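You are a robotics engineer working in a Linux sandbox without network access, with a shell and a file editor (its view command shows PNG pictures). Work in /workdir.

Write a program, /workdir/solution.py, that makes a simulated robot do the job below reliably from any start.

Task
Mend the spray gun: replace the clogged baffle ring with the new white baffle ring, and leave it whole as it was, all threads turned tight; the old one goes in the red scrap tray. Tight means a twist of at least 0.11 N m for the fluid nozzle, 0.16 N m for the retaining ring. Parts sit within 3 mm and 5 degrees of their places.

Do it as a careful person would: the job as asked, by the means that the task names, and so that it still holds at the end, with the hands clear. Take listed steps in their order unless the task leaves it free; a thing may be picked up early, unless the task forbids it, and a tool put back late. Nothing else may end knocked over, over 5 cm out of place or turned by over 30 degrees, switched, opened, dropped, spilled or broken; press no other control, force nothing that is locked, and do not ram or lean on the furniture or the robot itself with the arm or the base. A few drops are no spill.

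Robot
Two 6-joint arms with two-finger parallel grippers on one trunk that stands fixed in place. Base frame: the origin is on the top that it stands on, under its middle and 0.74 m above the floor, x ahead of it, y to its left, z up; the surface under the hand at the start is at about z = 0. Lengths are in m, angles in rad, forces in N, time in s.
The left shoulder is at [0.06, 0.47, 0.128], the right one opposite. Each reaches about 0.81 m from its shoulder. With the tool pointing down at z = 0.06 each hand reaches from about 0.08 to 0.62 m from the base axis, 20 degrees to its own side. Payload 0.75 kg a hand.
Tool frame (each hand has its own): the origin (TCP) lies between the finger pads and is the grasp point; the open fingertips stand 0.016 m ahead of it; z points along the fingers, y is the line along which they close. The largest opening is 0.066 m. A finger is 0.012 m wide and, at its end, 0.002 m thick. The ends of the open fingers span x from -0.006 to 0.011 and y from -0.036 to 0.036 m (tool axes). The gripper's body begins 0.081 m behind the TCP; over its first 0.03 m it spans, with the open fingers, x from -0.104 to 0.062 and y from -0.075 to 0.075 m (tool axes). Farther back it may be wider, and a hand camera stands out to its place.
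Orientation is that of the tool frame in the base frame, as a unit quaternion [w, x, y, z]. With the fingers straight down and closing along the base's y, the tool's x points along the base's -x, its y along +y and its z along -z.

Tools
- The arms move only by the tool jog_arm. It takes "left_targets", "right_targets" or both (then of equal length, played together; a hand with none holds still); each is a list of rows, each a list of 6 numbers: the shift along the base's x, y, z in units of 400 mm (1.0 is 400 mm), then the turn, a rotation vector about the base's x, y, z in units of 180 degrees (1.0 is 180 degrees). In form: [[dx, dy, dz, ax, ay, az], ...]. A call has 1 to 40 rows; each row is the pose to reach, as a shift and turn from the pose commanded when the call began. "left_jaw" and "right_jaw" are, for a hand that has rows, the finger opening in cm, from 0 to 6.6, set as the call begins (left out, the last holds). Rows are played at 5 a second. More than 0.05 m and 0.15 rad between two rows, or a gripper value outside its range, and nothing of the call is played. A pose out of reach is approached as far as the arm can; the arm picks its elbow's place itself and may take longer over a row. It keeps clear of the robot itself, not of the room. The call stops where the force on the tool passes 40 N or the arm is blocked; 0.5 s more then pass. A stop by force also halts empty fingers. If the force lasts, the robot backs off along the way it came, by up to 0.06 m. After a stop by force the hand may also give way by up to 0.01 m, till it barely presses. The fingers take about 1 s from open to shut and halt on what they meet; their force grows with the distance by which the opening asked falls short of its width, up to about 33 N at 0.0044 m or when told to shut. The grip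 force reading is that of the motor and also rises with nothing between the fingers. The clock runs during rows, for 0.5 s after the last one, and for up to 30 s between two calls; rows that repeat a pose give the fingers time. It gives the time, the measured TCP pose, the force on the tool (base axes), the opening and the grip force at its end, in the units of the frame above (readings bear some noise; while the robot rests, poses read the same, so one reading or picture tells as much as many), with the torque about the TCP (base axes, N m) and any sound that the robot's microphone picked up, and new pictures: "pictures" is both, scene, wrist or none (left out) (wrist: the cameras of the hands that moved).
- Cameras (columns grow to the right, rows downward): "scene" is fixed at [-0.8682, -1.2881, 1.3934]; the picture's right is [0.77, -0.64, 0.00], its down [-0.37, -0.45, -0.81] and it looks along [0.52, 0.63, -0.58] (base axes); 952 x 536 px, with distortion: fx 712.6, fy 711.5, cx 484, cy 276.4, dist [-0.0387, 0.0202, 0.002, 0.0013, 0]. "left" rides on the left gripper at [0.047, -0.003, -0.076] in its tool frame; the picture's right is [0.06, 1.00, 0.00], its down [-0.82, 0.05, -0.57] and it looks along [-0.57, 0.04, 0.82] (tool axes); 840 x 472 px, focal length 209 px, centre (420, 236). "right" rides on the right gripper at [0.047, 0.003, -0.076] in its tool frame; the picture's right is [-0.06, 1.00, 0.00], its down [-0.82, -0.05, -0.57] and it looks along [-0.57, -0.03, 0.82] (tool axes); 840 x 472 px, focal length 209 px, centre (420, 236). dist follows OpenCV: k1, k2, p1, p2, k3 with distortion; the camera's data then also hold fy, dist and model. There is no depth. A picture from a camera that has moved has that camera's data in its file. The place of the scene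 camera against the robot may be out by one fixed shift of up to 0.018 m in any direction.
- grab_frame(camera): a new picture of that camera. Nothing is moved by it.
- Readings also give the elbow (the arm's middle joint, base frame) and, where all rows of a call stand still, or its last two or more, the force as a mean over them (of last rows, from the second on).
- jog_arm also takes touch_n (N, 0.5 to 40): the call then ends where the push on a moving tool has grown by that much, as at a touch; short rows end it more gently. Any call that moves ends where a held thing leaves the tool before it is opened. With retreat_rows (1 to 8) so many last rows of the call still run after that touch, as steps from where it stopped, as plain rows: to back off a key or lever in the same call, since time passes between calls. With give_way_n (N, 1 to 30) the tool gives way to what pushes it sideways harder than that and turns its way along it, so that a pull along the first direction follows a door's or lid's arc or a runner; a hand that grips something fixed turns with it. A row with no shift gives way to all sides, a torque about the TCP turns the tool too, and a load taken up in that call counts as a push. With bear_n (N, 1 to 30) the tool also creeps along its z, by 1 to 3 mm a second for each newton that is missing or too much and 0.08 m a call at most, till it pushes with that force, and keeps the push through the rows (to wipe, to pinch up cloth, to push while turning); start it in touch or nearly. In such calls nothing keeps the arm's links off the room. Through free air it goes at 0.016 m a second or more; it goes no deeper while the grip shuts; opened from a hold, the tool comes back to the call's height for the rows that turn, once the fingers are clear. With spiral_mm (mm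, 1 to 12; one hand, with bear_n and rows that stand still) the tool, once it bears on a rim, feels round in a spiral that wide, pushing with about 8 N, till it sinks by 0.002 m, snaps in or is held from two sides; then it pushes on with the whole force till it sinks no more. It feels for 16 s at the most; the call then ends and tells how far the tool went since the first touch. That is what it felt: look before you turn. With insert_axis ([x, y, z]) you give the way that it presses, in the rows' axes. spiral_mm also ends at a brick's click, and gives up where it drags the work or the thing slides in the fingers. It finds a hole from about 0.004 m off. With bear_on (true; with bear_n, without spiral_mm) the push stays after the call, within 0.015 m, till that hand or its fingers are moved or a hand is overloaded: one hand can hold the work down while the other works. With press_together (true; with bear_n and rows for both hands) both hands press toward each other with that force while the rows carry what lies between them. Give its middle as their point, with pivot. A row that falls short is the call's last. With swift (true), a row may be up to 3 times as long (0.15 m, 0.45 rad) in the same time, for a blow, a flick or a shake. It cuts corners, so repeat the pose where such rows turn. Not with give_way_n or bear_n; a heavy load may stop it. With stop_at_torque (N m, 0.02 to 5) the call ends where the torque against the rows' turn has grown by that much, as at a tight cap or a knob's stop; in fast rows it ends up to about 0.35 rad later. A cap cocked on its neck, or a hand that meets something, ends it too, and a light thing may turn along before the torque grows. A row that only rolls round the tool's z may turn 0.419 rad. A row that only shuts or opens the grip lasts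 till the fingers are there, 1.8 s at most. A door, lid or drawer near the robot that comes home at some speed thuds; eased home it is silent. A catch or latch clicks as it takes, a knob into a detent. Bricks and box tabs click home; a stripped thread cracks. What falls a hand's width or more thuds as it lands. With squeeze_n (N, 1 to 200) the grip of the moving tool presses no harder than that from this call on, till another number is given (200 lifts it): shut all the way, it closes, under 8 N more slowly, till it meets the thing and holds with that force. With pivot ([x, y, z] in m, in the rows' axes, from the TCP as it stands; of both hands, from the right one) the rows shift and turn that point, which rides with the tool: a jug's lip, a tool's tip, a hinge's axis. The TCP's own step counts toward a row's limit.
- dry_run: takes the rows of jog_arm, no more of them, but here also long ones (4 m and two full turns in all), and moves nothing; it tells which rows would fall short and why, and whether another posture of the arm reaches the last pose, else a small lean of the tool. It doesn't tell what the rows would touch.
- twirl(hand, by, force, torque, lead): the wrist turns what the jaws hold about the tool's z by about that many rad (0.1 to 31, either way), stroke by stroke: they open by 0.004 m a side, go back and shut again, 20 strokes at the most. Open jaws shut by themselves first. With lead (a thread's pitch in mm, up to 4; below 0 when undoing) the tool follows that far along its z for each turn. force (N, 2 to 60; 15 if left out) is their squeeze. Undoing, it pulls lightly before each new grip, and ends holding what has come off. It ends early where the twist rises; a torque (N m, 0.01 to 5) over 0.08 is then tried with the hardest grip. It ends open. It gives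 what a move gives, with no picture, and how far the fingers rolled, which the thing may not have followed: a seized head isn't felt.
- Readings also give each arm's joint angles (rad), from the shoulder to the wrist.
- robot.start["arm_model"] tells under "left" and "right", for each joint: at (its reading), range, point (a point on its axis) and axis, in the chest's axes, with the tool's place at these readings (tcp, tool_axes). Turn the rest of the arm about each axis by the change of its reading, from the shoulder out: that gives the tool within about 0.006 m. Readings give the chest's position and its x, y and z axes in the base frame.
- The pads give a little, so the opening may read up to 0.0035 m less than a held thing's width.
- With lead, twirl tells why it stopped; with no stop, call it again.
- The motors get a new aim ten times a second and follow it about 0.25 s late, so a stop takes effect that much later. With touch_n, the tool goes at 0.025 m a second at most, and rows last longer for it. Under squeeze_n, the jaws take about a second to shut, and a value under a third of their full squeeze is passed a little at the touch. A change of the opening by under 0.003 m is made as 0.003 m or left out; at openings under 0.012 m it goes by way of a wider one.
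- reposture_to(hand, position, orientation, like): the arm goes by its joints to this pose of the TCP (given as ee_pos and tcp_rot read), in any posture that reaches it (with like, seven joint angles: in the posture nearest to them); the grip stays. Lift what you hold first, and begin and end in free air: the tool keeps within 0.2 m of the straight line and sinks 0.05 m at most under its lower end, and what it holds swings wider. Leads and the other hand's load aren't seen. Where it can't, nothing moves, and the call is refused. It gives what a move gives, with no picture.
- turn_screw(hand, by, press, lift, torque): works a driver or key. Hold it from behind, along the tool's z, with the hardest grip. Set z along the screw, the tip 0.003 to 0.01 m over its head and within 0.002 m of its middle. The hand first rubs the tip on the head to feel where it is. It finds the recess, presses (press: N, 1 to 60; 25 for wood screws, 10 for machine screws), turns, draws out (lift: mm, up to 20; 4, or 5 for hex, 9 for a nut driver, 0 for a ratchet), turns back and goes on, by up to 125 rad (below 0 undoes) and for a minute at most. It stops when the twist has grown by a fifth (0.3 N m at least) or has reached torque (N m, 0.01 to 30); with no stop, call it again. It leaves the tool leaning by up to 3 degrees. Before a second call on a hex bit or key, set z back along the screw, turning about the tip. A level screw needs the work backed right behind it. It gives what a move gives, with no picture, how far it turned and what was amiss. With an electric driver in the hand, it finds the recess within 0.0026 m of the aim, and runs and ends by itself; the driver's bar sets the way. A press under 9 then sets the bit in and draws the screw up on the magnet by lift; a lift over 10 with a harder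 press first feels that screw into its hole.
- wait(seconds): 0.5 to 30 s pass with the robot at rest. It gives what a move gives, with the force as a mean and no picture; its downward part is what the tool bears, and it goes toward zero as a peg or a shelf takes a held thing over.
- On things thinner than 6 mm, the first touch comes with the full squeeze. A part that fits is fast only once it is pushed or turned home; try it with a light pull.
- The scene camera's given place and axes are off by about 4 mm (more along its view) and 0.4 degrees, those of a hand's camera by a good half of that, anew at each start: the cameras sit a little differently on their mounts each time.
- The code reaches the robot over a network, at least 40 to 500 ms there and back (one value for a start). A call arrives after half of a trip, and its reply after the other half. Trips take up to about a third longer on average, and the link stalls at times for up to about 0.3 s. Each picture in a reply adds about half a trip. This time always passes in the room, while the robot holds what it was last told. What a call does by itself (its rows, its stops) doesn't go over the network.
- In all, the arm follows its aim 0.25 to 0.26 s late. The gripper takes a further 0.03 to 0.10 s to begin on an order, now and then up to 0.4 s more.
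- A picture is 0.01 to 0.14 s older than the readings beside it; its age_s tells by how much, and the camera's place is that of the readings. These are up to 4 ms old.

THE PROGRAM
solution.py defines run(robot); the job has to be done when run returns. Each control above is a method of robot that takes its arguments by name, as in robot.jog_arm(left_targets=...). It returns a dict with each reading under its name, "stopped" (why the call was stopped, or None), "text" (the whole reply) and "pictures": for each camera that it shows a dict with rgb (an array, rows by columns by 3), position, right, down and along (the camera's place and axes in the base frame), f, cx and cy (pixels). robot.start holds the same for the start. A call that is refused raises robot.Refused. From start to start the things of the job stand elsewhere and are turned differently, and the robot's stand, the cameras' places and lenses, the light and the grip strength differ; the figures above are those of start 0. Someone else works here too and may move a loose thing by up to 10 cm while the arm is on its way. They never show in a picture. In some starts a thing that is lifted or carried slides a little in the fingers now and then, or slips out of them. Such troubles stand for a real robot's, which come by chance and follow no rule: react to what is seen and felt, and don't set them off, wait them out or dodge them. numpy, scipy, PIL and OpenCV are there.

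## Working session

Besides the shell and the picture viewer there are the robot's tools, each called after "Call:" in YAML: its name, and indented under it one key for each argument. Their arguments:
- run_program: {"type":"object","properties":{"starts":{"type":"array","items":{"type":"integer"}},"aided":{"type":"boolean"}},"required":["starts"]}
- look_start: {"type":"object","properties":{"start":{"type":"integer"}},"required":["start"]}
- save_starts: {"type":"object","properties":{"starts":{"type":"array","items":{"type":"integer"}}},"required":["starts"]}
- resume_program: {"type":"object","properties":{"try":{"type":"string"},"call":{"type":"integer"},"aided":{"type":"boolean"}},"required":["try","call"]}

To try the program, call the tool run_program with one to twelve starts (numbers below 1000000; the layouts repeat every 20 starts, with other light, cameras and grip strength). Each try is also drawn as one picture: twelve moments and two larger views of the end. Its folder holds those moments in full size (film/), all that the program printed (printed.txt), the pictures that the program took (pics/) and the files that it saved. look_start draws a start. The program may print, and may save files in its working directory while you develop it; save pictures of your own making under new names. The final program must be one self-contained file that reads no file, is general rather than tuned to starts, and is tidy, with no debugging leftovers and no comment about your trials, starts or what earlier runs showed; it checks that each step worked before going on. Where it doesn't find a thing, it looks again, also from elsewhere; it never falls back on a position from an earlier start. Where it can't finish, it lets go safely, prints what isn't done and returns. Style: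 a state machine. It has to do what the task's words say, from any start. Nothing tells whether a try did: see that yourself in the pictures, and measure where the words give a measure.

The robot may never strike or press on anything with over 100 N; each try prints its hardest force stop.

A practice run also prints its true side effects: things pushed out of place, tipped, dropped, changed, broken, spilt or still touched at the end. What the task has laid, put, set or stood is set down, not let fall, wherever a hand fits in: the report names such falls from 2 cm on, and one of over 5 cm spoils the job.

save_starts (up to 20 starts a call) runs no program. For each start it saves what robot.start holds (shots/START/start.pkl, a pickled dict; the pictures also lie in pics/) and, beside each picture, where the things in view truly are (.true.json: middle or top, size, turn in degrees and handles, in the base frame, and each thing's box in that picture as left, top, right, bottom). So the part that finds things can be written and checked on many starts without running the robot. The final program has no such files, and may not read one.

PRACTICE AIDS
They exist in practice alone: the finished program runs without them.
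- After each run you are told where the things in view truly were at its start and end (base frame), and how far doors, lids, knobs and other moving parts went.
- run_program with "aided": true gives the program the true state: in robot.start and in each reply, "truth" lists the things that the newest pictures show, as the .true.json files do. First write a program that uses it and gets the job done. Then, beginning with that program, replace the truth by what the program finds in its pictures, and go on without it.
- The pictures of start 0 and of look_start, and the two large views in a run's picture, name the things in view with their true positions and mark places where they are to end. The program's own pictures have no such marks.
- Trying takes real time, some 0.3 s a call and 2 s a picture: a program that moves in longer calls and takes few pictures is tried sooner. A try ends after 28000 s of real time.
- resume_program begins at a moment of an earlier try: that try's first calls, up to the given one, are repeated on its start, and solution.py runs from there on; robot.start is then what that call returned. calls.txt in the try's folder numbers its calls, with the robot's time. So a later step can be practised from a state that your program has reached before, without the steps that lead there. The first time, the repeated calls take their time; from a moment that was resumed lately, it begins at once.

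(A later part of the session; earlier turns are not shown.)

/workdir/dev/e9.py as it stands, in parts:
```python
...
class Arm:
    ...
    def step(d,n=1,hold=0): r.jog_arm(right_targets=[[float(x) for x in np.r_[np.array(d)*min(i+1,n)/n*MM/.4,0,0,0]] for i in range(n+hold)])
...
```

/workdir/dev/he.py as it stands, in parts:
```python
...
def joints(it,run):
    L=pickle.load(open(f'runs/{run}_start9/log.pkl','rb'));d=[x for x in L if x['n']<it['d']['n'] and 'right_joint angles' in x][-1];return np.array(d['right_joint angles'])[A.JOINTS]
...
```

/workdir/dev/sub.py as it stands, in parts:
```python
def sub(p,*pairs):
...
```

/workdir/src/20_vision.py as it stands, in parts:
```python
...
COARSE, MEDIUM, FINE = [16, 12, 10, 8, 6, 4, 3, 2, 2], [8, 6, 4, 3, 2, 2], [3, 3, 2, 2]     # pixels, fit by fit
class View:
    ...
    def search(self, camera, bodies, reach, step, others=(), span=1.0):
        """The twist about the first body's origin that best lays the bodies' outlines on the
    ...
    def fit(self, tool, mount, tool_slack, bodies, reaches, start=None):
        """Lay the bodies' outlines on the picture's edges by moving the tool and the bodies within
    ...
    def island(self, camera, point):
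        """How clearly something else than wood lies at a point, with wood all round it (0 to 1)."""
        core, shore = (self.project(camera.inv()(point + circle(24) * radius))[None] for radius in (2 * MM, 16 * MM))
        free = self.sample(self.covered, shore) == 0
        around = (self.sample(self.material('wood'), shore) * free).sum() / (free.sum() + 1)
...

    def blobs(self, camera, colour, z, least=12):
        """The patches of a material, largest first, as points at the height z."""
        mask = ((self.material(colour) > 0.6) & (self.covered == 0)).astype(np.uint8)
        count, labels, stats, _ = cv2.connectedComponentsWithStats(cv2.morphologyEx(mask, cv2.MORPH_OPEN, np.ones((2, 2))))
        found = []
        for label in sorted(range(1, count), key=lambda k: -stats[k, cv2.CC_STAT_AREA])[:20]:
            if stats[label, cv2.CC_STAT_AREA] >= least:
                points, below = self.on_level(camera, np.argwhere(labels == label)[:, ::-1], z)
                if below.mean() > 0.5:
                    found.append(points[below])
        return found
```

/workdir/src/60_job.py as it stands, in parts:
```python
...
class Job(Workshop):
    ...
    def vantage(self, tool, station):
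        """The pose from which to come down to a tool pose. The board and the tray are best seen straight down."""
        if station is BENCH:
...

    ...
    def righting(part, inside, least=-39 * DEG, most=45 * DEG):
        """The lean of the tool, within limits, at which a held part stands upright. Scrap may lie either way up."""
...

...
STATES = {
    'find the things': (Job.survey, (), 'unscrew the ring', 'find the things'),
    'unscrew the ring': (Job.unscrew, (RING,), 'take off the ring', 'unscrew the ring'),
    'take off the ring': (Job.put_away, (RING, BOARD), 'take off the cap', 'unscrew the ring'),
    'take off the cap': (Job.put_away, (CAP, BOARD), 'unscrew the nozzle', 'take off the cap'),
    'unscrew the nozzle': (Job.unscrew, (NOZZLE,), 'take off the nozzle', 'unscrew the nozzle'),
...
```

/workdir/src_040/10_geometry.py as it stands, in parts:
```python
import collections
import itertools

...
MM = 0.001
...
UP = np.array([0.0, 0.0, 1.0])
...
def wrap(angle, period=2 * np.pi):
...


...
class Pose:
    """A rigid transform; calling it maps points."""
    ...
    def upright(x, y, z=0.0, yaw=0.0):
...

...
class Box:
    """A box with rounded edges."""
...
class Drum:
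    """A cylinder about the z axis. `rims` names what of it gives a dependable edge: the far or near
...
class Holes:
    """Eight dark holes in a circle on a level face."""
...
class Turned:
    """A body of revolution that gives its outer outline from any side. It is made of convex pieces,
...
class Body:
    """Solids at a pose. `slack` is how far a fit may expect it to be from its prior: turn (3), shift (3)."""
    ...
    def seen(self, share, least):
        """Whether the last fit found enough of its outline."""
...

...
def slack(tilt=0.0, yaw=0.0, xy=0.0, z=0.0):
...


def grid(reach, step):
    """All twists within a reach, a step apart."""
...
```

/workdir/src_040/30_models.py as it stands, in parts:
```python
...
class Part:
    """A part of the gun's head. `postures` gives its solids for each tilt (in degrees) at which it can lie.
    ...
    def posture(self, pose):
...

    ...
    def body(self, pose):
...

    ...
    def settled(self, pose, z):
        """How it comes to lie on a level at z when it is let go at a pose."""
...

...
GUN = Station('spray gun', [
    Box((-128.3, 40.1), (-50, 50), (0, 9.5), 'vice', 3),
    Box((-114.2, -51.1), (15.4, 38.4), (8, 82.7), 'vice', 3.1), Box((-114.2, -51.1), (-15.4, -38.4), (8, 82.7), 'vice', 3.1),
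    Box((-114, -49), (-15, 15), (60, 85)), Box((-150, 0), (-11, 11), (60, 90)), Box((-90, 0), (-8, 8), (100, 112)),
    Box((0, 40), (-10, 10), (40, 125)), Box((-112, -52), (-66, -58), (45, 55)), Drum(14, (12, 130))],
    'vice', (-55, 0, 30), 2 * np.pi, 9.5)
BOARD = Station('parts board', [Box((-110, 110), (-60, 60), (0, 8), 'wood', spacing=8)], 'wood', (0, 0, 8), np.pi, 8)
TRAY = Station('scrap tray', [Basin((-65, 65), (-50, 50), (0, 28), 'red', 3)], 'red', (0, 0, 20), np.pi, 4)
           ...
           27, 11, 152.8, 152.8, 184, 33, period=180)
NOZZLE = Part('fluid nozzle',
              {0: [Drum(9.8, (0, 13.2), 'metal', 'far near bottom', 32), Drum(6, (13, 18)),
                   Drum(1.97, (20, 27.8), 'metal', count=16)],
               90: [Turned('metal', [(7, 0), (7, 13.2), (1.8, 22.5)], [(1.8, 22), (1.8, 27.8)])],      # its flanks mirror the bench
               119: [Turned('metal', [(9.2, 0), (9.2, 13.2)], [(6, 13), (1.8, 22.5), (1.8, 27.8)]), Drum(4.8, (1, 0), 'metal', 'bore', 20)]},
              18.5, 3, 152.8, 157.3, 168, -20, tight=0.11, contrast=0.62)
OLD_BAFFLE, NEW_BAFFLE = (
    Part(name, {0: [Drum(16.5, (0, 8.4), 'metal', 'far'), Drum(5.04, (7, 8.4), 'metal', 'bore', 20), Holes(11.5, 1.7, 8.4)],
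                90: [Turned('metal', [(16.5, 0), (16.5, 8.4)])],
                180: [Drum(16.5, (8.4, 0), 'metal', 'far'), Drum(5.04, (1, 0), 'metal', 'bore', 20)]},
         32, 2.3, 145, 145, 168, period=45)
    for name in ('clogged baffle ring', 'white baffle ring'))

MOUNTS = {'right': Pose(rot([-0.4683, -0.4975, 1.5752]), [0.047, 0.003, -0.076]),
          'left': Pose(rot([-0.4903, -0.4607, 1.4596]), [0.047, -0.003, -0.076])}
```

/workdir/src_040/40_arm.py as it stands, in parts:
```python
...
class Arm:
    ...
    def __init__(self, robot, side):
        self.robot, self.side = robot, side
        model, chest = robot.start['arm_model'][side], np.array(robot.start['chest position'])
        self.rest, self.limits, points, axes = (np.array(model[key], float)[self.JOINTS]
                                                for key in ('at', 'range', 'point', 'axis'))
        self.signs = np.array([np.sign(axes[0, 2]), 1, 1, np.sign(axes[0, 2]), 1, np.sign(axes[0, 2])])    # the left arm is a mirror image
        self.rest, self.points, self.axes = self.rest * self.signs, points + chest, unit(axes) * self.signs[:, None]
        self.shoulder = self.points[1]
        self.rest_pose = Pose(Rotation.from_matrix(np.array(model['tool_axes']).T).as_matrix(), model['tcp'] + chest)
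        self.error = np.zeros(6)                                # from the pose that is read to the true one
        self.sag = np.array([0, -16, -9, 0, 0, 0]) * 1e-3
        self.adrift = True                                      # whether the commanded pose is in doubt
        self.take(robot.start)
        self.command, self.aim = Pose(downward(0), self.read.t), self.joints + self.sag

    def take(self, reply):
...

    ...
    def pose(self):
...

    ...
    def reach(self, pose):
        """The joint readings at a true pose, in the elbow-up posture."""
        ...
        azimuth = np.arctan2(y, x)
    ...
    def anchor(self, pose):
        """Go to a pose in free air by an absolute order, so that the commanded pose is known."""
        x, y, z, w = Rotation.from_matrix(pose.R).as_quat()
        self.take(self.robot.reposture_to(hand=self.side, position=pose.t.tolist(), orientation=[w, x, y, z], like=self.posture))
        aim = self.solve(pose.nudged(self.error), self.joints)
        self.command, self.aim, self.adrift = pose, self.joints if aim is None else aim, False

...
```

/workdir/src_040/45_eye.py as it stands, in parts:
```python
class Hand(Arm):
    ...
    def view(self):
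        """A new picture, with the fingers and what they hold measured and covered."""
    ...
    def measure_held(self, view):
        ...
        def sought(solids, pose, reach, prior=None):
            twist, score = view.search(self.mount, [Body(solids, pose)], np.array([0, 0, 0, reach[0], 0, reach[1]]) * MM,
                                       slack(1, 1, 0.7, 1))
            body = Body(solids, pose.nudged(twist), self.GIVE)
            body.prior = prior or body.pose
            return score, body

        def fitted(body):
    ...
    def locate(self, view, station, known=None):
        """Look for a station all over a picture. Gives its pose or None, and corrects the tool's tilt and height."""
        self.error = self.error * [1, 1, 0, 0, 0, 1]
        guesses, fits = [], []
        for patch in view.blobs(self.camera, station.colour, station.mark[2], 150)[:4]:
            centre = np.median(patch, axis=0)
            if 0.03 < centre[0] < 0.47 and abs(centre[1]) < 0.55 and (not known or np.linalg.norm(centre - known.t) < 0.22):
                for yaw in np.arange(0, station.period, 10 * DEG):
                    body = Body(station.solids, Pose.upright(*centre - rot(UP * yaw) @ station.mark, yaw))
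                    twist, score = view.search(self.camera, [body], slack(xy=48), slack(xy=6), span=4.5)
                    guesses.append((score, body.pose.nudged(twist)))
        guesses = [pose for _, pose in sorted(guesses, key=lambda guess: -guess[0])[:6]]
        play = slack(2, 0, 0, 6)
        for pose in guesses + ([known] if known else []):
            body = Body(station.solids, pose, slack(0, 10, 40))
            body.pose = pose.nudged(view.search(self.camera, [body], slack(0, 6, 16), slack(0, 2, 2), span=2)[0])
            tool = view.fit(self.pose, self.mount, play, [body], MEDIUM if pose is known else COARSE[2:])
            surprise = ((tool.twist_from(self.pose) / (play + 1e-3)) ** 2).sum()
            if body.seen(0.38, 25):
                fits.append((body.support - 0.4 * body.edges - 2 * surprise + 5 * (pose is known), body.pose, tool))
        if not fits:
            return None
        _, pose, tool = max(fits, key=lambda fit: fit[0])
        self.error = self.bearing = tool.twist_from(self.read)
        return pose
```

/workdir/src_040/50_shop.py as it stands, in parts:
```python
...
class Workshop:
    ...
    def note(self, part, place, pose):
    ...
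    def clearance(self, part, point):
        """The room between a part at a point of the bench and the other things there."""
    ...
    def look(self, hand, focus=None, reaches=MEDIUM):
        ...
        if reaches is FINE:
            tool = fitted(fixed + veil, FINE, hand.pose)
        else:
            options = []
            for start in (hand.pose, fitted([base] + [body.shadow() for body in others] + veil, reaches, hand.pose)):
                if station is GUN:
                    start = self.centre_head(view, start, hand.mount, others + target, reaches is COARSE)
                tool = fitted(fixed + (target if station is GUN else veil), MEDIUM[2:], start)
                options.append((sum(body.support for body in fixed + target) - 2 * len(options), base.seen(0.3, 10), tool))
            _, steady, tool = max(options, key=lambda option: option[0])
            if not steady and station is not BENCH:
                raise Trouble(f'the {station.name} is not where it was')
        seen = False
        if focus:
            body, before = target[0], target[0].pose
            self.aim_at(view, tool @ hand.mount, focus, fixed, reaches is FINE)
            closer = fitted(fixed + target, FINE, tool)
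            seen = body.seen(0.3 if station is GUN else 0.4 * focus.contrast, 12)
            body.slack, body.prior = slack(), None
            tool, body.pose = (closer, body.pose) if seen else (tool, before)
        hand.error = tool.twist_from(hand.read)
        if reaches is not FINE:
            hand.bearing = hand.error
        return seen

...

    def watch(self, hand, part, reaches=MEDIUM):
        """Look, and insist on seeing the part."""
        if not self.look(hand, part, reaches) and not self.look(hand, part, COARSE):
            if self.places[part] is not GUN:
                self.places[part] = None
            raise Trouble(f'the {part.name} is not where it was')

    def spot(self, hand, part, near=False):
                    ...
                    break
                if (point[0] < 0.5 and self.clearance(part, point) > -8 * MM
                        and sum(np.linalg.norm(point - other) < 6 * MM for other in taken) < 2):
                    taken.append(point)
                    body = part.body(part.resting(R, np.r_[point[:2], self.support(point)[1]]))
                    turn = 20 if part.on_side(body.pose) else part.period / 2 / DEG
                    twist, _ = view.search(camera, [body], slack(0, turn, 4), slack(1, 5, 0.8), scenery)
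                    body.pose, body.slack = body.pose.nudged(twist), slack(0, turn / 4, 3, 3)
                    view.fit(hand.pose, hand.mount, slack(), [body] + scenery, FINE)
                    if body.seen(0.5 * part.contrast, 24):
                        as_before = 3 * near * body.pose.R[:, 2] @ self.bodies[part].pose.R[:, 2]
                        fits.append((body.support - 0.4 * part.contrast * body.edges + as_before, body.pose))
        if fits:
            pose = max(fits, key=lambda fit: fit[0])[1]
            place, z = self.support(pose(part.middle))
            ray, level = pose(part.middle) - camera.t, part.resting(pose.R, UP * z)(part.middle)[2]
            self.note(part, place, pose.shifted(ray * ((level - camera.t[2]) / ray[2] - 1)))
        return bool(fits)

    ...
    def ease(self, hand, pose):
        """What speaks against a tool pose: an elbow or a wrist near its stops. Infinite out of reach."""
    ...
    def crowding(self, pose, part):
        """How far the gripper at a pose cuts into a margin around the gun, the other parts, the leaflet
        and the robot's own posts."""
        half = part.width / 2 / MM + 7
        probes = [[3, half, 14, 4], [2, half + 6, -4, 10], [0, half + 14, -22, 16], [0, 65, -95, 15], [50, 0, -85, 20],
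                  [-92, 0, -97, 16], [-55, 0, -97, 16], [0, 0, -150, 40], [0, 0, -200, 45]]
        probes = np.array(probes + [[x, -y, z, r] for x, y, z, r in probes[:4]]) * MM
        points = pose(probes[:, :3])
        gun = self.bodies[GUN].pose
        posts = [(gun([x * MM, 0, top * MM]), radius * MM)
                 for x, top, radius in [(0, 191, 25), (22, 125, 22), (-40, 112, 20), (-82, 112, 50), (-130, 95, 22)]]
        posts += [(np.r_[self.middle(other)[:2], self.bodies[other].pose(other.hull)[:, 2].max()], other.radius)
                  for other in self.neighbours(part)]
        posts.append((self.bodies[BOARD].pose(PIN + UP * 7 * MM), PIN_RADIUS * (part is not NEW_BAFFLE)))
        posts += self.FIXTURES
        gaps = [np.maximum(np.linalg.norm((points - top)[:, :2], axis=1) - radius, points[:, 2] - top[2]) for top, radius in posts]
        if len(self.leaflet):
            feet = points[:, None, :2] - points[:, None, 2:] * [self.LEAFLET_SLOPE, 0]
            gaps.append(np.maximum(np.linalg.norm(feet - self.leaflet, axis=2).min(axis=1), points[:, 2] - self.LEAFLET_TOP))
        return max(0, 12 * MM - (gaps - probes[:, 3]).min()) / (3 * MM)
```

```bash
cd /workdir; cat src/60_job.py; cat dev/h2.py
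```

```text
# --------------------------------------------------------------------- job

class Job(Workshop):
    """The steps of the job. Each first sees whether it is still needed, so it can be begun again."""

    CARRY_N, TURN_N = 25, 200           # squeeze
    CRAMPED = 6                         # crowding at which the hand would touch something
    STROKE = 2.6                        # the wrist rolls this far to either side of its middle

    def survey(self):
        for hand in self.hands:
            hand.anchor(Pose(downward(0), hand.read.t))
            hand.jaws(0.066)
        for hand in self.hands:
            if not any(hand.calibrate() for _ in itertools.chain([None], self.lookouts(hand))) and not hand.mounts:
                raise Trouble(f'the {hand.side} camera does not show its fingers')
            self.find_leaflet(hand)
        self.find(self.right, GUN)
        self.find(self.right, BOARD)
        self.retire(self.left)
        self.find(self.left, TRAY)
        for part in (OLD_BAFFLE, NOZZLE, CAP, RING):
            self.note(part, GUN, self.on_gun(part.home))
        self.visit(self.right, BOARD, lambda: Pose(downward(0), self.bodies[BOARD].pose.t + UP * 0.2))
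        self.find_leaflet(self.right)
        board = self.bodies[BOARD]
        self.right.glide(Pose(downward(0), board.pose.t + UP * 0.12))
        self.look(self.right, reaches=COARSE)
        view = self.right.view()
        ends = view.project(self.right.camera.inv()(board.pose([PIN, PIN * [-1, -1, 1]])))
        wood = view.sample(cv2.blur(view.material('wood'), (9, 9)), ends[None])[0]
        board.pose = board.pose @ Pose.upright(0, 0, 0, np.pi * wood.argmin())
        self.note(NEW_BAFFLE, BOARD, board.pose @ Pose(t=PIN))
        self.review(self.right)

    # -- grasping and setting down

    def grip(self, hand, part, squeeze):
        hand.jaws(0, squeeze)
        if not -2.8 * MM < hand.gap - part.width < 2 * MM:
            hand.jaws(part.width + 14 * MM)
            raise Trouble(f'the fingers did not shut on the {part.name}')

    def pick(self, hand, part, lean=None):
        """Take a part from where it is and lift it clear. `lean` is given where the part is to go onto the gun."""
        def grasp(lift):
            return part.grasp(self.bodies[part].pose, heading, lean).shifted(UP * lift)

        place = self.places[part]
        if place is hand:
            return
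        if place is GUN:
            heading, lean = self.visit_gun(hand, part)
        else:
            heading, lean = self.approach(hand, part, lean)
            self.visit(hand, place, lambda: self.vantage(grasp(0), place))
        hand.jaws(part.width + 16 * MM)
        if place is not GUN:
            hand.glide(grasp(0.06))
        if place is BENCH:
            self.level(hand)
        self.watch(hand, part, COARSE)
        if place is BENCH and self.crowding(grasp(0), part) > self.CRAMPED + 1:
            raise Trouble(f'the {part.name} does not lie as it seemed to')
        for lift in (22 * MM, 10 * MM, 0):
            hand.settle(grasp(lift), 2.5 if lift else 1.2)
            self.watch(hand, part)
        hand.settle(grasp(0))
        self.grip(hand, part, self.CARRY_N)
        hand.hold(part, self.bodies[part].pose)
        self.places[part] = hand
        self.lift(hand, part)
        self.check_grip(hand, part)

    def lift(self, hand, part):
        """Raise the held part in small steps till it is clear of what it stood on."""
        start = hand.pose
        way = part.clear - (start @ hand.held.pose).t[2] if hand.station is GUN else 8 * MM
        for lift in np.arange(4 * MM, way + 6 * MM, 6 * MM):
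            hand.trim(start.shifted(UP * lift))
            if hand.pose.t[2] < start.t[2] + lift - 10 * MM:
                self.release(hand, part)
                raise Trouble(f'the {part.name} is stuck')

    def vantage(self, tool, station):
        """The pose from which to come down to a tool pose. The board and the tray are best seen straight down."""
        if station is BENCH:
            return Pose(tool.R, [*tool.t[:2], self.CRUISE])
        return Pose(downward(tool.yaw), [*tool.t[:2], 0.2])

    def approach(self, hand, part, gun_lean):
        """The heading and lean for taking a part that lies about: clear of its neighbours, and such that
        it can then be put onto the gun or stood upright."""
        pose, place = self.bodies[part].pose, self.places[part]

        def cost(heading, lean):
            tool = part.grasp(pose, heading, lean)
            inside, crowding = tool.inv() @ pose, self.crowding(tool, part)
            if place is BENCH and crowding > self.CRAMPED or hand.reach(self.vantage(tool, place)) is None:
                return np.inf
            total = crowding + self.ease(hand, tool) + 0.2 * abs(wrap(tool.yaw - 0.7))
            if gun_lean is None:
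                total += 4 * abs(self.righting(part, inside, -np.pi, np.pi) - self.righting(part, inside)) + abs(lean + 0.2)
            elif part.period:
                total += self.placing(hand, part, inside)[0]
            return total

        leans = np.array([-37, -25, -12, 0, 15, 30, 45]) * DEG if gun_lean is None else [gun_lean]
        best, heading, lean = min((cost(heading, lean), heading, lean) for heading in HEADINGS for lean in leans)
        if best == np.inf:
            raise Trouble(f'there is no way to take the {part.name}')
        return part.grasp(pose, heading, lean).yaw, lean

    @staticmethod
    def righting(part, inside, least=-39 * DEG, most=45 * DEG):
        """The lean of the tool, within limits, at which a held part stands upright. Scrap may lie either way up."""
        lean = np.arctan2(-inside.R[0, 2], -inside.R[2, 2])
        return np.clip(wrap(lean, np.pi) if part is OLD_BAFFLE else lean, least, most)

    def placing(self, hand, part, inside):
        """The best of the turns that a held part may have on the gun, as (cost, turn)."""
        return min((self.strain_at_gun(hand, self.on_gun(part.clear + 0.015, yaw) @ inside.inv())
                    + 2 * bool(part.period and yaw), yaw) for yaw in np.arange(0, 2 * np.pi, part.period or 15 * DEG))

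    def check_grip(self, hand, part):
        if abs(hand.gap - part.width) > 4 * MM:
            raise Trouble(f'the {part.name} is no longer between the fingers')
        self.bodies[part].pose = hand.pose @ hand.held.pose

    def release(self, hand, part):
        pose = hand.pose @ hand.held.pose
        hand.jaws(part.width + 14 * MM)
        hand.held = None
        if hand.station is GUN and part.rest < pose.t[2] < part.guided:
            pose.t[2] = (pose.t[2] + part.rest) / 2
        station = hand.station
        self.note(part, station, Pose.upright(*pose.t, pose.yaw) if station is GUN else part.settled(pose, station.floor))

    def free_spot(self, part, station):
        """A place in a station's frame with room for a part, as near to its usual one as may be."""
        spots = [step[3:] for step in grid([0, 0, 0, 0.085, 0.03, 0], [1, 1, 1, 0.017, 0.015, 1])] if station is BOARD else []
        usual = np.array([part.spot, 0, 0])

        def cost(spot):
            return np.linalg.norm(spot - usual) + 20 * max(0, 10 * MM - self.clearance(part, self.bodies[station].pose(spot)))

        return min([usual] + spots, key=cost) + UP * station.floor

    def set_down(self, hand, part, station):
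        """Lower the held part onto the floor of a station, as nearly upright as the hand can lean."""
        def over(lift, heading, most=np.pi):
            R = downward(heading, min(self.righting(part, hand.held.pose), most)) @ hand.held.pose.R
            return part.resting(R, self.bodies[station].pose(spot) + UP * lift) @ hand.held.pose.inv()

        def cost(heading):
            tool = over(0, heading)
            awkward = abs(np.cos(heading - self.bodies[TRAY].pose.yaw)) if station is TRAY else 0.2 * abs(wrap(heading - 0.7))
            return self.crowding(tool, part) + self.ease(hand, tool) + self.ease(hand, self.vantage(tool, station)) + awkward

        spot = self.free_spot(part, station)
        heading = min(HEADINGS, key=cost)
        self.visit(hand, station, lambda: self.vantage(over(0, heading), station))
        self.check_grip(hand, part)
        hand.glide(over(0.06, heading, 10 * DEG))
        self.look(hand, reaches=COARSE)
        self.review(hand)
        if self.clearance(part, self.bodies[station].pose(spot)) < 3 * MM:
            raise Trouble(f'the place for the {part.name} is taken')
        hand.settle(over(0.015, heading), 3)
        self.look(hand)
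        for lift in (8 * MM, 3 * MM):
            hand.trim(over(lift, heading))
        self.look(hand, reaches=FINE)
        hand.trim(over(-1.5 * MM, heading), learn=0)
        self.check_grip(hand, part)
        lean, askew = self.righting(part, hand.held.pose), hand.held.solids is not part.solids
        self.release(hand, part)
        hand.glide(hand.pose.shifted(UP * 0.04))
        if lean > 25 * DEG:
            hand.glide(Pose(downward(heading), self.middle(part) + UP * 0.06))
        if askew:
            self.look(hand, reaches=COARSE)
            self.spot(hand, part, near=True)
        self.watch(hand, part, COARSE)

    def put_away(self, part, station):
        """Bring a part into the tray, or to stand upright on the board, from wherever it is."""
        hand = self.left if station is TRAY else self.right
        for _ in range(6):
            if self.places[part] is None:
                self.seek(hand, part)
            if self.places[part] is station and (station is TRAY or not part.posture(self.bodies[part].pose)):
                return
            self.pick(hand, part)
            self.set_down(hand, part, station)
        raise Trouble(f'the {part.name} does not stay upright')

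    def fit(self, part):
        """Put a part onto the gun's head."""
        hand = self.right
        if self.places[part] is None:
            self.seek(hand, part)
        if self.places[part] is GUN and self.bodies[part].pose.t[2] < part.rest + 3 * MM:
            return
        self.put_away(part, BOARD)
        self.pick(hand, part, self.stance(hand, part)[1])
        yaw = self.placing(hand, part, hand.held.pose)[1]

        def over(z):
            return self.on_gun(z, yaw) @ hand.held.pose.inv()

        def beside(z):
            """From here the held part does not hide the head."""
            tool = over(z)
            return tool.shifted(rot(UP * tool.yaw) @ [max(0, 0.015 + 0.06 * tool.R[2, 0]), 0, 0])

        def height():
            return (hand.pose @ hand.held.pose).t[2]

        self.visit(hand, GUN, lambda: beside(part.clear + 0.02))
        self.check_grip(hand, part)
        self.look(hand, reaches=COARSE)
        for _ in range(3):
            hand.settle(beside(part.clear + 8 * MM), 3)
            self.look(hand)
            hand.settle(over(part.clear + 8 * MM), 4)
            for _ in range(4):
                self.look(hand, reaches=FINE)
                if hand.miss(over(part.clear)) < 1.6:
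                    break
                hand.settle(over(part.clear))
            self.check_grip(hand, part)
            if hand.slid:
                raise Trouble(f'the {part.name} has slid in the fingers')
            catches = 0
            while height() > part.rest + MM and catches < (4 if height() > part.guided else 1):
                before = height()
                hand.trim(over(max(before - 4 * MM, part.rest - 2 * MM)), learn=0)
                self.look(hand, reaches=FINE)
                if height() > max(before - 1.5 * MM, part.rest + 1.5 * MM):
                    hand.stir(over(height() - 2 * MM), (1 + 0.5 * catches) * MM)
                    self.look(hand, reaches=FINE)
                catches = catches + 1 if height() > before - 1.5 * MM else 0
            if height() < part.guided:
                self.release(hand, part)
                self.watch(hand, part)
                if self.bodies[part].pose.t[2] > part.rest + 3 * MM:
                    raise Trouble(f'the {part.name} does not settle on the gun')
                return
            for z in np.arange(height() + 4 * MM, part.clear + 0.014, 6 * MM):
                hand.trim(over(z))
        if part is RING:                # a cap that sits askew keeps it off
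            self.put_away(RING, BOARD)
            self.put_away(CAP, BOARD)
        raise Trouble(f'the {part.name} does not go onto the gun')

    # -- threads

    def turner(self, part):
        """Bring the hand that can stand straight over the gun to a threaded part."""
        pose = Pose(downward(0), self.on_gun(0.185).t)
        hand = min(self.hands, key=lambda hand: self.ease(hand, pose) + 0.3 * (hand is self.left))
        if hand.station is not GUN:
            self.visit_gun(hand, part)
        hand.jaws(part.width + 14 * MM)
        self.watch(hand, part, COARSE)
        return hand

    def take_hold(self, hand, part, tips, wrist):
        """Shut the fingers on a part on the gun, with their tips at a height, the wrist at an angle
        and the wrist's axis on the gun's."""
        def centred(lift=0.0):
            return Pose(downward(hand.pose.yaw), self.on_gun(tips + 16 * MM + lift).t)

        if hand.pose.t[2] > centred(0.015).t[2]:
            hand.glide(centred(0.012))
            self.watch(hand, part)
        hand.roll(wrist - hand.joints[5])
        self.watch(hand, part)
        for _ in range(3):
            hand.settle(centred())
            self.watch(hand, part, FINE)
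            if hand.miss(centred()) < 1.8:
                break
        if hand.miss(centred()) > 4:
            raise Trouble(f'the {hand.side} hand does not get around the {part.name}')
        self.grip(hand, part, self.TURN_N)

    def take_thread(self, hand, part, wrist):
        self.take_hold(hand, part, self.bodies[part].pose.t[2] + part.tip, wrist)

    def unscrew(self, part):
        """Turn a part till it has risen off its thread, and a little more."""
        if self.places[part] is not GUN:
            return
        hand = self.turner(part)
        for _ in range(9):
            before = self.bodies[part].pose.t[2]
            self.take_thread(hand, part, self.STROKE)
            hand.roll(-2 * self.STROKE)
            hand.jaws(part.width + 14 * MM)
            self.watch(hand, part)
            if part.rest - 2 * MM < self.bodies[part].pose.t[2] < before + 0.45 * MM:
                return
        raise Trouble(f'the {part.name} does not come loose')

    def tighten(self, part):
        """Screw a part down in short steps till the twist is well over what counts as tight."""
        hand, efforts = self.turner(part), []
        for _ in range(9):
            self.take_thread(hand, part, -self.STROKE)
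            hand.roll(0.05, press=2 * MM)
            twists = [0.0]
            while hand.joints[5] < self.STROKE and min(twists[-2:]) < 1.55 * part.tight and twists[-1] < 2.3 * part.tight:
                hand.roll(0.04 if twists[-1] > 0.045 else 0.13)
                efforts.append(hand.effort())
                twists.append(efforts[-1] - min(np.median(efforts), 0.06))
            hand.roll(-0.02)
            hand.jaws(part.width + 14 * MM)
            self.watch(hand, part)
            if np.sort(twists)[-3:].mean() > 1.3 * part.tight:
                if self.bodies[part].pose.t[2] > part.home + 2.5 * MM:
                    raise Trouble(f'the {part.name} binds before it is home')
                return
        raise Trouble(f'the {part.name} does not get tight')

    def askew(self, part):
        return wrap(self.bodies[part].pose.yaw - self.bodies[GUN].pose.yaw, part.period)

    def align(self, part):
        """Turn a part that lies loose on the gun till it stands as the head had it."""
        hand = next((hand for hand in self.hands if hand.station is GUN), None) or self.turner(part)
        for _ in range(5):
            self.watch(hand, part)
            if abs(self.askew(part)) < 2 * DEG:
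                return
            tips = part.home + part.tip
            if self.places[RING] is GUN:
                tips = self.bodies[RING].pose.t[2] + RING.height + 4 * MM
            hand = self.turner(RING if self.places[RING] is GUN else part)
            self.take_hold(hand, part, tips, np.clip(hand.joints[5], -2.4, 2.4))
            hand.roll(self.askew(part))
            hand.jaws(RING.width + 14 * MM)
        raise Trouble(f'the {part.name} does not stay straight')

    def loosen(self, part):
        hand = self.turner(part)
        self.take_thread(hand, part, self.STROKE)
        hand.roll(-np.pi)
        hand.jaws(part.width + 14 * MM)

    def check_cap(self):
        self.watch(self.turner(RING), CAP)
        if abs(self.askew(CAP)) > 4 * DEG:
            raise Trouble(f'the {CAP.name} has turned along with the ring')

    def check_tray(self):
        if self.places[OLD_BAFFLE] is TRAY:
            R = downward(self.approach(self.left, OLD_BAFFLE, None)[0])
            self.visit(self.left, TRAY, lambda: Pose(R, self.middle(OLD_BAFFLE) + UP * 0.2))
            self.left.glide(Pose(R, self.middle(OLD_BAFFLE) + UP * 0.08))
            self.review(self.left)
        self.put_away(OLD_BAFFLE, TRAY)

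    def finish(self):
        for hand in self.hands:
            self.retire(hand)

    # -- trouble

    def recover(self):
        """Get the hands free, and note what they no longer hold."""
        for hand in self.hands:
            hand.play([hand.aim])
            for part in self.parts_at(hand):
                pose = hand.pose @ hand.held.pose
                if abs(hand.gap - part.width) > 4 * MM:
                    hand.held = None
                    self.note(part, None, pose)
                elif hand.station is GUN and pose.t[2] < part.guided:
                    self.release(hand, part)
                else:
                    self.lift(hand, part)
            if not hand.held:
                hand.jaws(min(0.066, hand.gap + 14 * MM))
            self.rise(hand)
            if hand.adrift:
                hand.anchor(hand.read)
            hand.switch(None)

    def attempt(self, step, *arguments):
        """Carry out a step and tell if it worked. If not, say why and get ready for the next."""
        for action, given in [(step, arguments)] + [(Job.recover, ())] * 3:
            try:
                action(self, *given)
                return action is step
            except Exception as trouble:
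                print(f'Setback: {trouble}')
        return False

    def lower(self, hand, part, station):
        """Without looking, feel the held part down onto a station and let go."""
        spot = self.bodies[station].pose(self.free_spot(part, station))
        hand.glide(Pose(downward(0), spot + UP * 0.2))
        hand.switch(station)
        tool = part.resting(downward(0) @ hand.held.pose.R, spot) @ hand.held.pose.inv()
        for lift in (0.03, 0.01, 0):
            hand.settle(tool.shifted(UP * lift))
        self.release(hand, part)

    def give_up(self):
        """Set down what the hands hold, and take them away."""
        for hand, step in itertools.product(self.hands, (Job.set_down, Job.lower)):
            for part in self.parts_at(hand):
                self.attempt(step, hand, part, TRAY if hand is self.left else BOARD)
        self.attempt(Job.finish)


# name: (step, its arguments, the next state, the state to go back to after trouble)
STATES = {
    'find the things': (Job.survey, (), 'unscrew the ring', 'find the things'),
    'unscrew the ring': (Job.unscrew, (RING,), 'take off the ring', 'unscrew the ring'),
    'take off the ring': (Job.put_away, (RING, BOARD), 'take off the cap', 'unscrew the ring'),
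    'take off the cap': (Job.put_away, (CAP, BOARD), 'unscrew the nozzle', 'take off the cap'),
    'unscrew the nozzle': (Job.unscrew, (NOZZLE,), 'take off the nozzle', 'unscrew the nozzle'),
    'take off the nozzle': (Job.put_away, (NOZZLE, BOARD), 'scrap the old baffle', 'unscrew the nozzle'),
    'scrap the old baffle': (Job.put_away, (OLD_BAFFLE, TRAY), 'fit the new baffle', 'scrap the old baffle'),
    'fit the new baffle': (Job.fit, (NEW_BAFFLE,), 'align the new baffle', 'fit the new baffle'),
    'align the new baffle': (Job.align, (NEW_BAFFLE,), 'fit the nozzle', 'fit the new baffle'),
    'fit the nozzle': (Job.fit, (NOZZLE,), 'tighten the nozzle', 'fit the nozzle'),
    'tighten the nozzle': (Job.tighten, (NOZZLE,), 'fit the cap', 'fit the nozzle'),
    'fit the cap': (Job.fit, (CAP,), 'fit the ring', 'fit the cap'),
    'fit the ring': (Job.fit, (RING,), 'align the cap', 'fit the cap'),
    'align the cap': (Job.align, (CAP,), 'tighten the ring', 'fit the ring'),
    'tighten the ring': (Job.tighten, (RING,), 'check the cap', 'fit the ring'),
    'check the cap': (Job.check_cap, (), 'check the tray', 'loosen the ring'),
    'loosen the ring': (Job.loosen, (RING,), 'align the cap', 'loosen the ring'),
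    'check the tray': (Job.check_tray, (), 'clear the hands', 'check the tray'),
    'clear the hands': (Job.finish, (), None, 'clear the hands'),
}
PATIENCE = 6        # setbacks in one state


def work(job, state):
    setbacks = collections.Counter()
    while state:
        step, arguments, following, fallback = STATES[state]
        if job.attempt(step, *arguments):
            state = following
        elif setbacks[state] < PATIENCE:
            setbacks[state] += 1
            state = fallback
        else:
            job.give_up()
            undone = [state]
            while STATES[undone[-1]][2]:
                undone.append(STATES[undone[-1]][2])
            print('Not done:', ', '.join(undone))
            return
    print('The spray gun is mended.')


def run(robot):
    work(Job(robot), 'find the things')


# ---- dev harness
import pickle as _pickle, io as _io, sys as _sys, traceback as _tb, time as _time
np.set_printoptions(precision=1,suppress=True,linewidth=220)
U=np.r_[[DEG]*3,[MM]*3]
class Recorder:
    def __init__(s, robot, n0=0):
        s._r = robot; s.Refused = robot.Refused; s.start = robot.start; s.log = []; s.n = n0; s.truth={}; s.pic=None
        s._keep('start', {}, robot.start)
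    def _keep(s, name, kw, rep):
        d = {k: v for k, v in rep.items() if k not in('pictures','text')}
        d['pictures'] = {c: {k: v for k, v in p.items() if k != 'rgb'} for c, p in (rep.get('pictures') or {}).items()}
        for c, p in (rep.get('pictures') or {}).items():
            d['pictures'][c]['sum'] = int(np.asarray(p['rgb'])[::7, ::7].sum()); s.pic=d
        d['call'] = name; d['args'] = kw; d['n'] = s.n
        for t in rep.get('truth') or []:
            if 'centre' in t:
                old=s.truth.get(t['name']);t['n']=s.n
                if old and JOB and 'tilt' in t:
                    part=next((p for p in JOB.places if _TN.get(p.name,p.name)==t['name']),None);w=JOB.places.get(part);t['w']=id(w)
                    if not isinstance(w,Hand) and old.get('w',id(w))==id(w) and (np.linalg.norm(np.subtract(old['centre'],t['centre']))>.005 or abs(t['tilt']-old['tilt'])>12): note('MOVED',t['name'],np.subtract(t['centre'],old['centre'])*1000,'tilt',t['tilt'])
                    if isinstance(w,Hand) and w.held and name=='grab_frame' and np.linalg.norm((w.pose@w.held.pose)([0,0,part.height/2])-t['centre'])>.03: note('SLIPPED',t['name'],t['centre'],'tilt',t['tilt'])
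                s.truth[t['name']]=t
        if rep.get('sound') and 'none' not in str(rep['sound']).lower(): note('SOUND',rep['sound'])
        s.log.append(d)
    def __getattr__(s, name):
        f = getattr(s._r, name)
        def g(**kw):
            rep = f(**kw); s.n += 1; s._keep(name, kw, rep); return rep
        return g
REC=JOB=None;TRACE=[];NOTES=[]
def trace(*a): TRACE.append(f'{REC.n if REC else 0:4d} '+' '.join(map(str,a)))
def note(*a): trace(*a);NOTES.append(TRACE[-1])
def _consts():
    c={k:v for k,v in globals().items() if isinstance(v,(Part,Station,type)) and getattr(v,'__module__',None)==Pose.__module__}
    c.update({k+'.%d'%round(t/DEG):s for k,v in list(c.items()) if isinstance(v,Part) for t,s in v.postures.items() if t})
    c.update({k+'.s':v.solids for k,v in list(c.items()) if isinstance(v,(Part,Station))});c['REC']=REC;return c
def dump(o):
    ids={id(v):k for k,v in _consts().items()};f=_io.BytesIO();p=_pickle.Pickler(f);p.persistent_id=lambda x:ids.get(id(x));p.dump(o);return f.getvalue()
def undump(b):
    u=_pickle.Unpickler(_io.BytesIO(b));u.persistent_load=_consts().__getitem__;o=u.load()
    for h in o[0].hands:
        if not hasattr(h,'signs'):
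            s=np.sign(h.axes[0,2]);h.signs=S=np.array([s,1,1,s,1,s]);h.rest=h.rest*S;h.axes=h.axes*S[:,None];h.joints=h.joints*S;h.aim=h.aim*S;h.sag=h.sag*S
            h.corrections={k:(e,g*S) for k,(e,g) in h.corrections.items()}
        h.take(REC.start) if hasattr(REC,'start') and 'right_joint angles' in REC.start else 0
        for k,v in dict(slid=False,part=None,mounts=[]).items(): h.__dict__.setdefault(k,v)
    o[0].__dict__.setdefault('leaflet',np.zeros((0,2)))
    return o
_TN={'air cap':'brass air cap'}
def _name(b): 
    return next((k for k,v in globals().items() if isinstance(v,(Part,Station)) and (v.solids is b.solids or any(s is b.solids for s in getattr(v,'postures',{}).values()))),'NECK' if b.solids in (NECK,POST) else None)
def _truth(part):
    t=REC.truth.get(_TN.get(part.name,part.name))
    return f" true {np.array(t['centre'][:2])*1000} z{t['foot_top_z'][0]*1000:.0f} y{t['yaw']:.0f} t{t['tilt']}" if t and t['n']==REC.n else ''
_fit=View.fit
def _fit2(self,tool,mount,ts,bodies,reaches,start=None):
    out=_fit(self,tool,mount,ts,bodies,reaches,start);Workshop.last=[(_name(b),b.pose.R,b.pose.t,b.support,b.edges) for b in bodies if _name(b)];return out
View.fit=_fit2
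def _record(job,hand,tag,extra=''):
    held=next((p for p,w in job.places.items() if w is hand),None);st=hand.station;B=job.bodies
    d=REC.pic;W=hand.pose;M=hand.mount
    cn={id(v):k for k,v in _consts().items()}
    d.update(shape=bool(hand.held and hand.held.solids is held.shape),tag=tag,state=job.dev_state,fit=(W.R,W.t,M.R,M.t),gap=hand.gap,bodies=[(cn[id(k)],b.pose.R,b.pose.t) for k,b in B.items() if k is st or job.places.get(k) is st],held=hand.held and (cn[id(held)],hand.held.pose.R,hand.held.pose.t))
    s=f'{hand.side[0]} {tag} {extra}'
    if st in B:
        rel=B[st].pose.inv()@W;s+=f' rel{rel.t/MM} h{W.yaw/DEG:.0f} '+' '.join(f'{n[:3]}{a:.0f}/{b:.0f}' for n,_,_,a,b in Workshop.last if b)
        if hand.held:
            p=rel@hand.held.pose;s+=f' | held{p.t/MM} tl{p.R[:2,2]/DEG} in{hand.held.pose.t/MM} {hand.held.support:.0f}/{hand.held.edges:.0f}'+(f' y{wrap(p.yaw,np.pi)/DEG:.1f}' if held is CAP else '')+_truth(held)
    trace(s)
_look=Workshop.look
def _look2(self,hand,focus=None,reaches=MEDIUM):
    ok='FAIL'
    try: ok=bool(_look(self,hand,focus,reaches));return ok
    finally:
        _record(self,hand,'look%d'%reaches[0],ok if focus or ok=='FAIL' else '')
        if focus:
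            REC.pic['focus']=_name(self.bodies[focus])
            p=self.bodies[hand.station].pose.inv()@self.bodies[focus].pose;TRACE[-1]+=f' | {focus.name.split()[-1]}{p.t/MM}'+(f' y{wrap(p.yaw,focus.period)/DEG:.1f}' if focus.period else '')+_truth(focus)
Workshop.look=_look2
_sight=Workshop.sight
def _sight2(self,hand,station):
    if station is BENCH: return _sight(self,hand,station)
    ok=_sight(self,hand,station);b=self.bodies.get(station);Workshop.last=[]
    _record(self,hand,'sight',f'{station.name} {ok} {b and b.pose.t[:2]/MM} {b and round(b.pose.yaw/DEG)} err{hand.error/U}');return ok
Workshop.sight=_sight2
_spot=Workshop.spot
def _spot2(self,hand,part,near=False):
    ok=_spot(self,hand,part,near);P=self.bodies[part].pose;_record(self,hand,'spot',f'{part.name} {ok} {self.middle(part)/MM} t{P.tilt/DEG:.0f} a{np.arctan2(P.R[1,2],P.R[0,2])/DEG:.0f}'+_truth(part));return ok
Workshop.spot=_spot2
_grip=Job.grip
def _grip2(self,hand,part,sq):
    try: _grip(self,hand,part,sq)
    finally: trace('grip',part.name,'%.1f'%(hand.gap/MM))
Job.grip=_grip2
_stir=Arm.stir
def _stir2(self,t,r): trace('stir',r/MM);_stir(self,t,r)
Arm.stir=_stir2
_eff=Arm.effort
def _eff2(self):
    e=_eff(self)
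    if ' eff' not in TRACE[-1]: trace('eff')
    TRACE[-1]+=' %.0f'%(e*100);return e
Arm.effort=_eff2
class Halt(BaseException): pass
def run(robot):
    global REC,JOB,print
    st=globals().get('STATE');marks={}
    REC=Recorder(robot,st[0] if st else 0)
    if st:
        job,state=undump(st[1])
        for h in job.hands: h.bearing=h.error;h.adrift=False
    else: job,state=Job(REC),'find the things'
    JOB=job;troubles=[];t0=_time.process_time();_print=print;print=lambda *a:(trace if a[0].startswith('Setback') else note)(*a)
    def wrapped(state,step):
        def f(job,*a):
            job.dev_state=state;marks[REC.n]=dump((job,state));trace('==',state)
            if state==globals().get('STOP'): raise Halt
            try: globals().get('HOOK',lambda *a:0)(job,state);step(job,*a)
            except Exception as e:
                note('TROUBLE',state,':',str(e).replace('the right arm was stopped: stopped in','')[:75] if isinstance(e,(Trouble,robot.Refused)) else _tb.format_exc()[-500:]);troubles.append(e)
                if len(troubles)>globals().get('TROUBLES',0): raise Halt
                raise
        return f
    for k,v in STATES.items(): STATES[k]=(wrapped(k,v[0]),*v[1:])
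    try: work(job,state)
    except Halt: pass
    except Exception: note(_tb.format_exc()[-900:])
    finally:
        _pickle.dump(REC.log,open('log.pkl','wb'));_pickle.dump(marks,open('marks.pkl','wb'));open('trace.txt','w').write('\n'.join(TRACE)+'\n')
        _print('\n'.join(x[:200] if 'File' not in x else x for x in NOTES[:4]+NOTES[4:][-4:]));_print('END',job.dev_state,REC.n,'cpu %.0f'%(_time.process_time()-t0))
```

```bash
cd /workdir; cat dev/sub.py; awk 'length>120{print FILENAME":"FNR": "length}' src/*; python3 -m pyflakes --version; python3 -m pycodestyle --version; cat dev/st.py
```

```text
def sub(p,*pairs):
    p='/workdir/'+p;s=open(p).read()
    for a,b in pairs:
        if isinstance(a,tuple):
            i=s.index(a[0]);j=s.index(a[1],i) if a[1] else len(s);s=s[:i]+b+s[j:]
        else:
            assert a in s,a
            s=s.replace(a,b)
    open(p,'w').write(s)
src/20_vision.py:223: 123
src/30_models.py:71: 125
src/30_models.py:97: 132
src/30_models.py:98: 141
src/30_models.py:101: 124
src/40_arm.py:25: 139
src/40_arm.py:80: 129
src/45_eye.py:58: 121
src/45_eye.py:85: 124
src/50_shop.py:130: 123
src/50_shop.py:360: 131
src/50_shop.py:363: 125
src/60_job.py:105: 124
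src/60_job.py:139: 122
src/60_job.py:143: 126
src/60_job.py:147: 126
src/60_job.py:159: 126
src/60_job.py:160: 125
src/60_job.py:316: 122
# st.py RUN... : per-run statistics from traces
import sys,glob,re,pickle,numpy as np
for pat in sys.argv[1:]:
  for r in sorted(glob.glob(f'/workdir/runs/{pat}*')):
    T=open(r+'/trace.txt').read().split('\n');marks=[(int(l[:5]),l[8:]) for l in T if l[5:7]=='==']
    L=pickle.load(open(r+'/log.pkl','rb'));end=L[-1]['n']
    dur={}
    for (n,s),(m,_) in zip(marks,marks[1:]+[(end,'')]): dur[s]=dur.get(s,0)+m-n
    stirs={};st=''
    low={}
    for l in T:
        if l[5:7]=='==': st=l[8:]
        if l[5:9]=='stir': stirs[st]=stirs.get(st,0)+1
        for k,a,b in re.findall(r'([A-Z]{3})(\d+)/(\d+)',l):
            if int(b)>30 and ('| '+{'RIN':'ring','CAP':'cap','NOZ':'nozzle','OLD':'ring','NEW':'ring'}.get(k,'#') in l or k in('GUN','BOA','TRA')): low.setdefault(k,[]).append(int(a)/int(b))
    print(r.split('/')[-1],end,'fit',[(dur.get('fit the '+k,0),stirs.get('fit the '+k,0)) for k in('new baffle','nozzle','cap','ring')],'tight',[dur.get('tighten the '+k) for k in('nozzle','ring')],' '.join(f'{k}{min(v)*100:.0f}' for k,v in sorted(low.items())))
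python3.13: No module named pyflakes
python3.13: No module named pycodestyle
```

```bash
cd /workdir; cat > /tmp/e.py <<'EOF'
import sys; sys.path.insert(0,'dev')
from sub import sub
sub('src/10_geometry.py',('import collections\n','''"""Mend the spray gun: take its head apart, change the baffle ring and put the head together again.

Each hand finds the things by laying models of them on its own camera's pictures, and corrects its pose
by the same fit. The job is the state machine STATES, at the end of the file.
"""

import collections
'''))
sub('src/20_vision.py',
("""        count, labels, stats, _ = cv2.connectedComponentsWithStats(cv2.morphologyEx(mask, cv2.MORPH_OPEN, np.ones((2, 2))))
""","""        mask = cv2.morphologyEx(mask, cv2.MORPH_OPEN, np.ones((2, 2)))
        count, labels, stats, _ = cv2.connectedComponentsWithStats(mask)
"""))
sub('src/30_models.py',
("""    Box((-114.2, -51.1), (15.4, 38.4), (8, 82.7), 'vice', 3.1), Box((-114.2, -51.1), (-15.4, -38.4), (8, 82.7), 'vice', 3.1),
""","""    Box((-114.2, -51.1), (15.4, 38.4), (8, 82.7), 'vice', 3.1),
    Box((-114.2, -51.1), (-15.4, -38.4), (8, 82.7), 'vice', 3.1),
"""),
(("NOZZLE = Part(","MOUNTS = "),'''NOZZLE = Part('fluid nozzle',
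              {0: [Drum(9.8, (0, 13.2), 'metal', 'far near bottom', 32), Drum(6, (13, 18)),
                   Drum(1.97, (20, 27.8), 'metal', count=16)],
               90: [Turned('metal', [(7, 0), (7, 13.2), (1.8, 22.5)],       # slim, as its flanks mirror the bench
                           [(1.8, 22), (1.8, 27.8)])],
               119: [Turned('metal', [(9.2, 0), (9.2, 13.2)], [(6, 13), (1.8, 22.5), (1.8, 27.8)]),
                     Drum(4.8, (1, 0), 'metal', 'bore', 20)]},
              18.5, 3, 152.8, 157.3, 168, -20, tight=0.11, contrast=0.62)
OLD_BAFFLE, NEW_BAFFLE = (
    Part(name,
         {0: [Drum(16.5, (0, 8.4), 'metal', 'far'), Drum(5.04, (7, 8.4), 'metal', 'bore', 20), Holes(11.5, 1.7, 8.4)],
          90: [Turned('metal', [(16.5, 0), (16.5, 8.4)])],
          180: [Drum(16.5, (8.4, 0), 'metal', 'far'), Drum(5.04, (1, 0), 'metal', 'bore', 20)]},
         32, 2.3, 145, 145, 168, period=45)
    for name in ('clogged baffle ring', 'white baffle ring'))

'''))
sub('src/40_arm.py',
("""        self.signs = np.array([np.sign(axes[0, 2]), 1, 1, np.sign(axes[0, 2]), 1, np.sign(axes[0, 2])])    # the left arm is a mirror image
""","""        self.signs = np.where([1, 0, 0, 1, 0, 1], np.sign(axes[0, 2]), 1)       # the left arm is a mirror image
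"""),
("""        self.take(self.robot.reposture_to(hand=self.side, position=pose.t.tolist(), orientation=[w, x, y, z], like=self.posture))
""","""        self.take(self.robot.reposture_to(hand=self.side, position=pose.t.tolist(), orientation=[w, x, y, z],
                                          like=self.posture))
"""))
sub('src/45_eye.py',
("""            twist, score = view.search(self.mount, [Body(solids, pose)], np.array([0, 0, 0, reach[0], 0, reach[1]]) * MM,
                                       slack(1, 1, 0.7, 1))
""","""            reach = np.array([0, 0, 0, reach[0], 0, reach[1]]) * MM
            twist, score = view.search(self.mount, [Body(solids, pose)], reach, slack(1, 1, 0.7, 1))
"""),
("""            if 0.03 < centre[0] < 0.47 and abs(centre[1]) < 0.55 and (not known or np.linalg.norm(centre - known.t) < 0.22):
""","""            on_bench = 0.03 < centre[0] < 0.47 and abs(centre[1]) < 0.55
            if on_bench and (not known or np.linalg.norm(centre - known.t) < 0.22):
"""))
sub('src/50_shop.py',
("""                options.append((sum(body.support for body in fixed + target) - 2 * len(options), base.seen(0.3, 10), tool))
""","""                support = sum(body.support for body in fixed + target)
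                options.append((support - 2 * len(options), base.seen(0.3, 10), tool))
"""),
("""        gaps = [np.maximum(np.linalg.norm((points - top)[:, :2], axis=1) - radius, points[:, 2] - top[2]) for top, radius in posts]
""","""        gaps = [np.maximum(np.linalg.norm((points - top)[:, :2], axis=1) - radius, points[:, 2] - top[2])
                for top, radius in posts]
"""),
("""            gaps.append(np.maximum(np.linalg.norm(feet - self.leaflet, axis=2).min(axis=1), points[:, 2] - self.LEAFLET_TOP))
""","""            nearest = np.linalg.norm(feet - self.leaflet, axis=2).min(axis=1)
            gaps.append(np.maximum(nearest, points[:, 2] - self.LEAFLET_TOP))
"""),
("""            closer = fitted(fixed + target, FINE, tool)
""","""            closer = fitted(fixed + target, FINE, tool)
            self.vouch(view, closer @ hand.mount, focus, body)
"""),
("""    def watch(self, hand, part, reaches=MEDIUM):
""","""    @staticmethod
    def vouch(view, camera, part, body):
        \"\"\"The shiny nozzle mirrors the board, which makes its edges faint: there its grey cone counts too.\"\"\"
        if part is NOZZLE and not part.posture(body.pose) and body.pose.t[2] < 0.05:
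            body.support += 10 * view.island(camera, body.pose(UP * 21 * MM))

    def watch(self, hand, part, reaches=MEDIUM):
"""),
("""                    view.fit(hand.pose, hand.mount, slack(), [body] + scenery, FINE)
""","""                    view.fit(hand.pose, hand.mount, slack(), [body] + scenery, FINE)
                    self.vouch(view, camera, part, body)
"""))
sub('src/60_job.py',
("""                total += 4 * abs(self.righting(part, inside, -np.pi, np.pi) - self.righting(part, inside)) + abs(lean + 0.2)
""","""                lacking = self.righting(part, inside, -np.pi, np.pi) - self.righting(part, inside)
                total += 4 * abs(lacking) + abs(lean + 0.2)
"""),
("""        self.note(part, station, Pose.upright(*pose.t, pose.yaw) if station is GUN else part.settled(pose, station.floor))
""","""        pose = Pose.upright(*pose.t, pose.yaw) if station is GUN else part.settled(pose, station.floor)
        self.note(part, station, pose)
"""),
("""        spots = [step[3:] for step in grid([0, 0, 0, 0.085, 0.03, 0], [1, 1, 1, 0.017, 0.015, 1])] if station is BOARD else []
        usual = np.array([part.spot, 0, 0])
""","""        spots = grid([0, 0, 0, 0.085, 0.03, 0], [1, 1, 1, 0.017, 0.015, 1])[:, 3:] if station is BOARD else []
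        usual = np.array([part.spot, 0, 0])
"""),
("""            return np.linalg.norm(spot - usual) + 20 * max(0, 10 * MM - self.clearance(part, self.bodies[station].pose(spot)))

        return min([usual] + spots, key=cost) + UP * station.floor
""","""            room = self.clearance(part, self.bodies[station].pose(spot))
            return np.linalg.norm(spot - usual) + 20 * max(0, 10 * MM - room)

        return min([usual, *spots], key=cost) + UP * station.floor
"""),
("""            awkward = abs(np.cos(heading - self.bodies[TRAY].pose.yaw)) if station is TRAY else 0.2 * abs(wrap(heading - 0.7))
            return self.crowding(tool, part) + self.ease(hand, tool) + self.ease(hand, self.vantage(tool, station)) + awkward
""","""            total = self.crowding(tool, part) + self.ease(hand, tool) + self.ease(hand, self.vantage(tool, station))
            if station is TRAY:
                return total + abs(np.cos(heading - self.bodies[TRAY].pose.yaw))
            return total + 0.2 * abs(wrap(heading - 0.7))
"""),
("""            while hand.joints[5] < self.STROKE and min(twists[-2:]) < 1.55 * part.tight and twists[-1] < 2.3 * part.tight:
""","""            while (hand.joints[5] < self.STROKE and min(twists[-2:]) < 1.55 * part.tight
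                   and twists[-1] < 2.3 * part.tight):
"""))
EOF
python3 /tmp/e.py; awk 'length>120{print FILENAME":"FNR": "length}' src/*; cat src/[1-6]* > solution.py; python3 -m py_compile solution.py; wc solution.py
```

```text
 1798 10724 91391 solution.py
```

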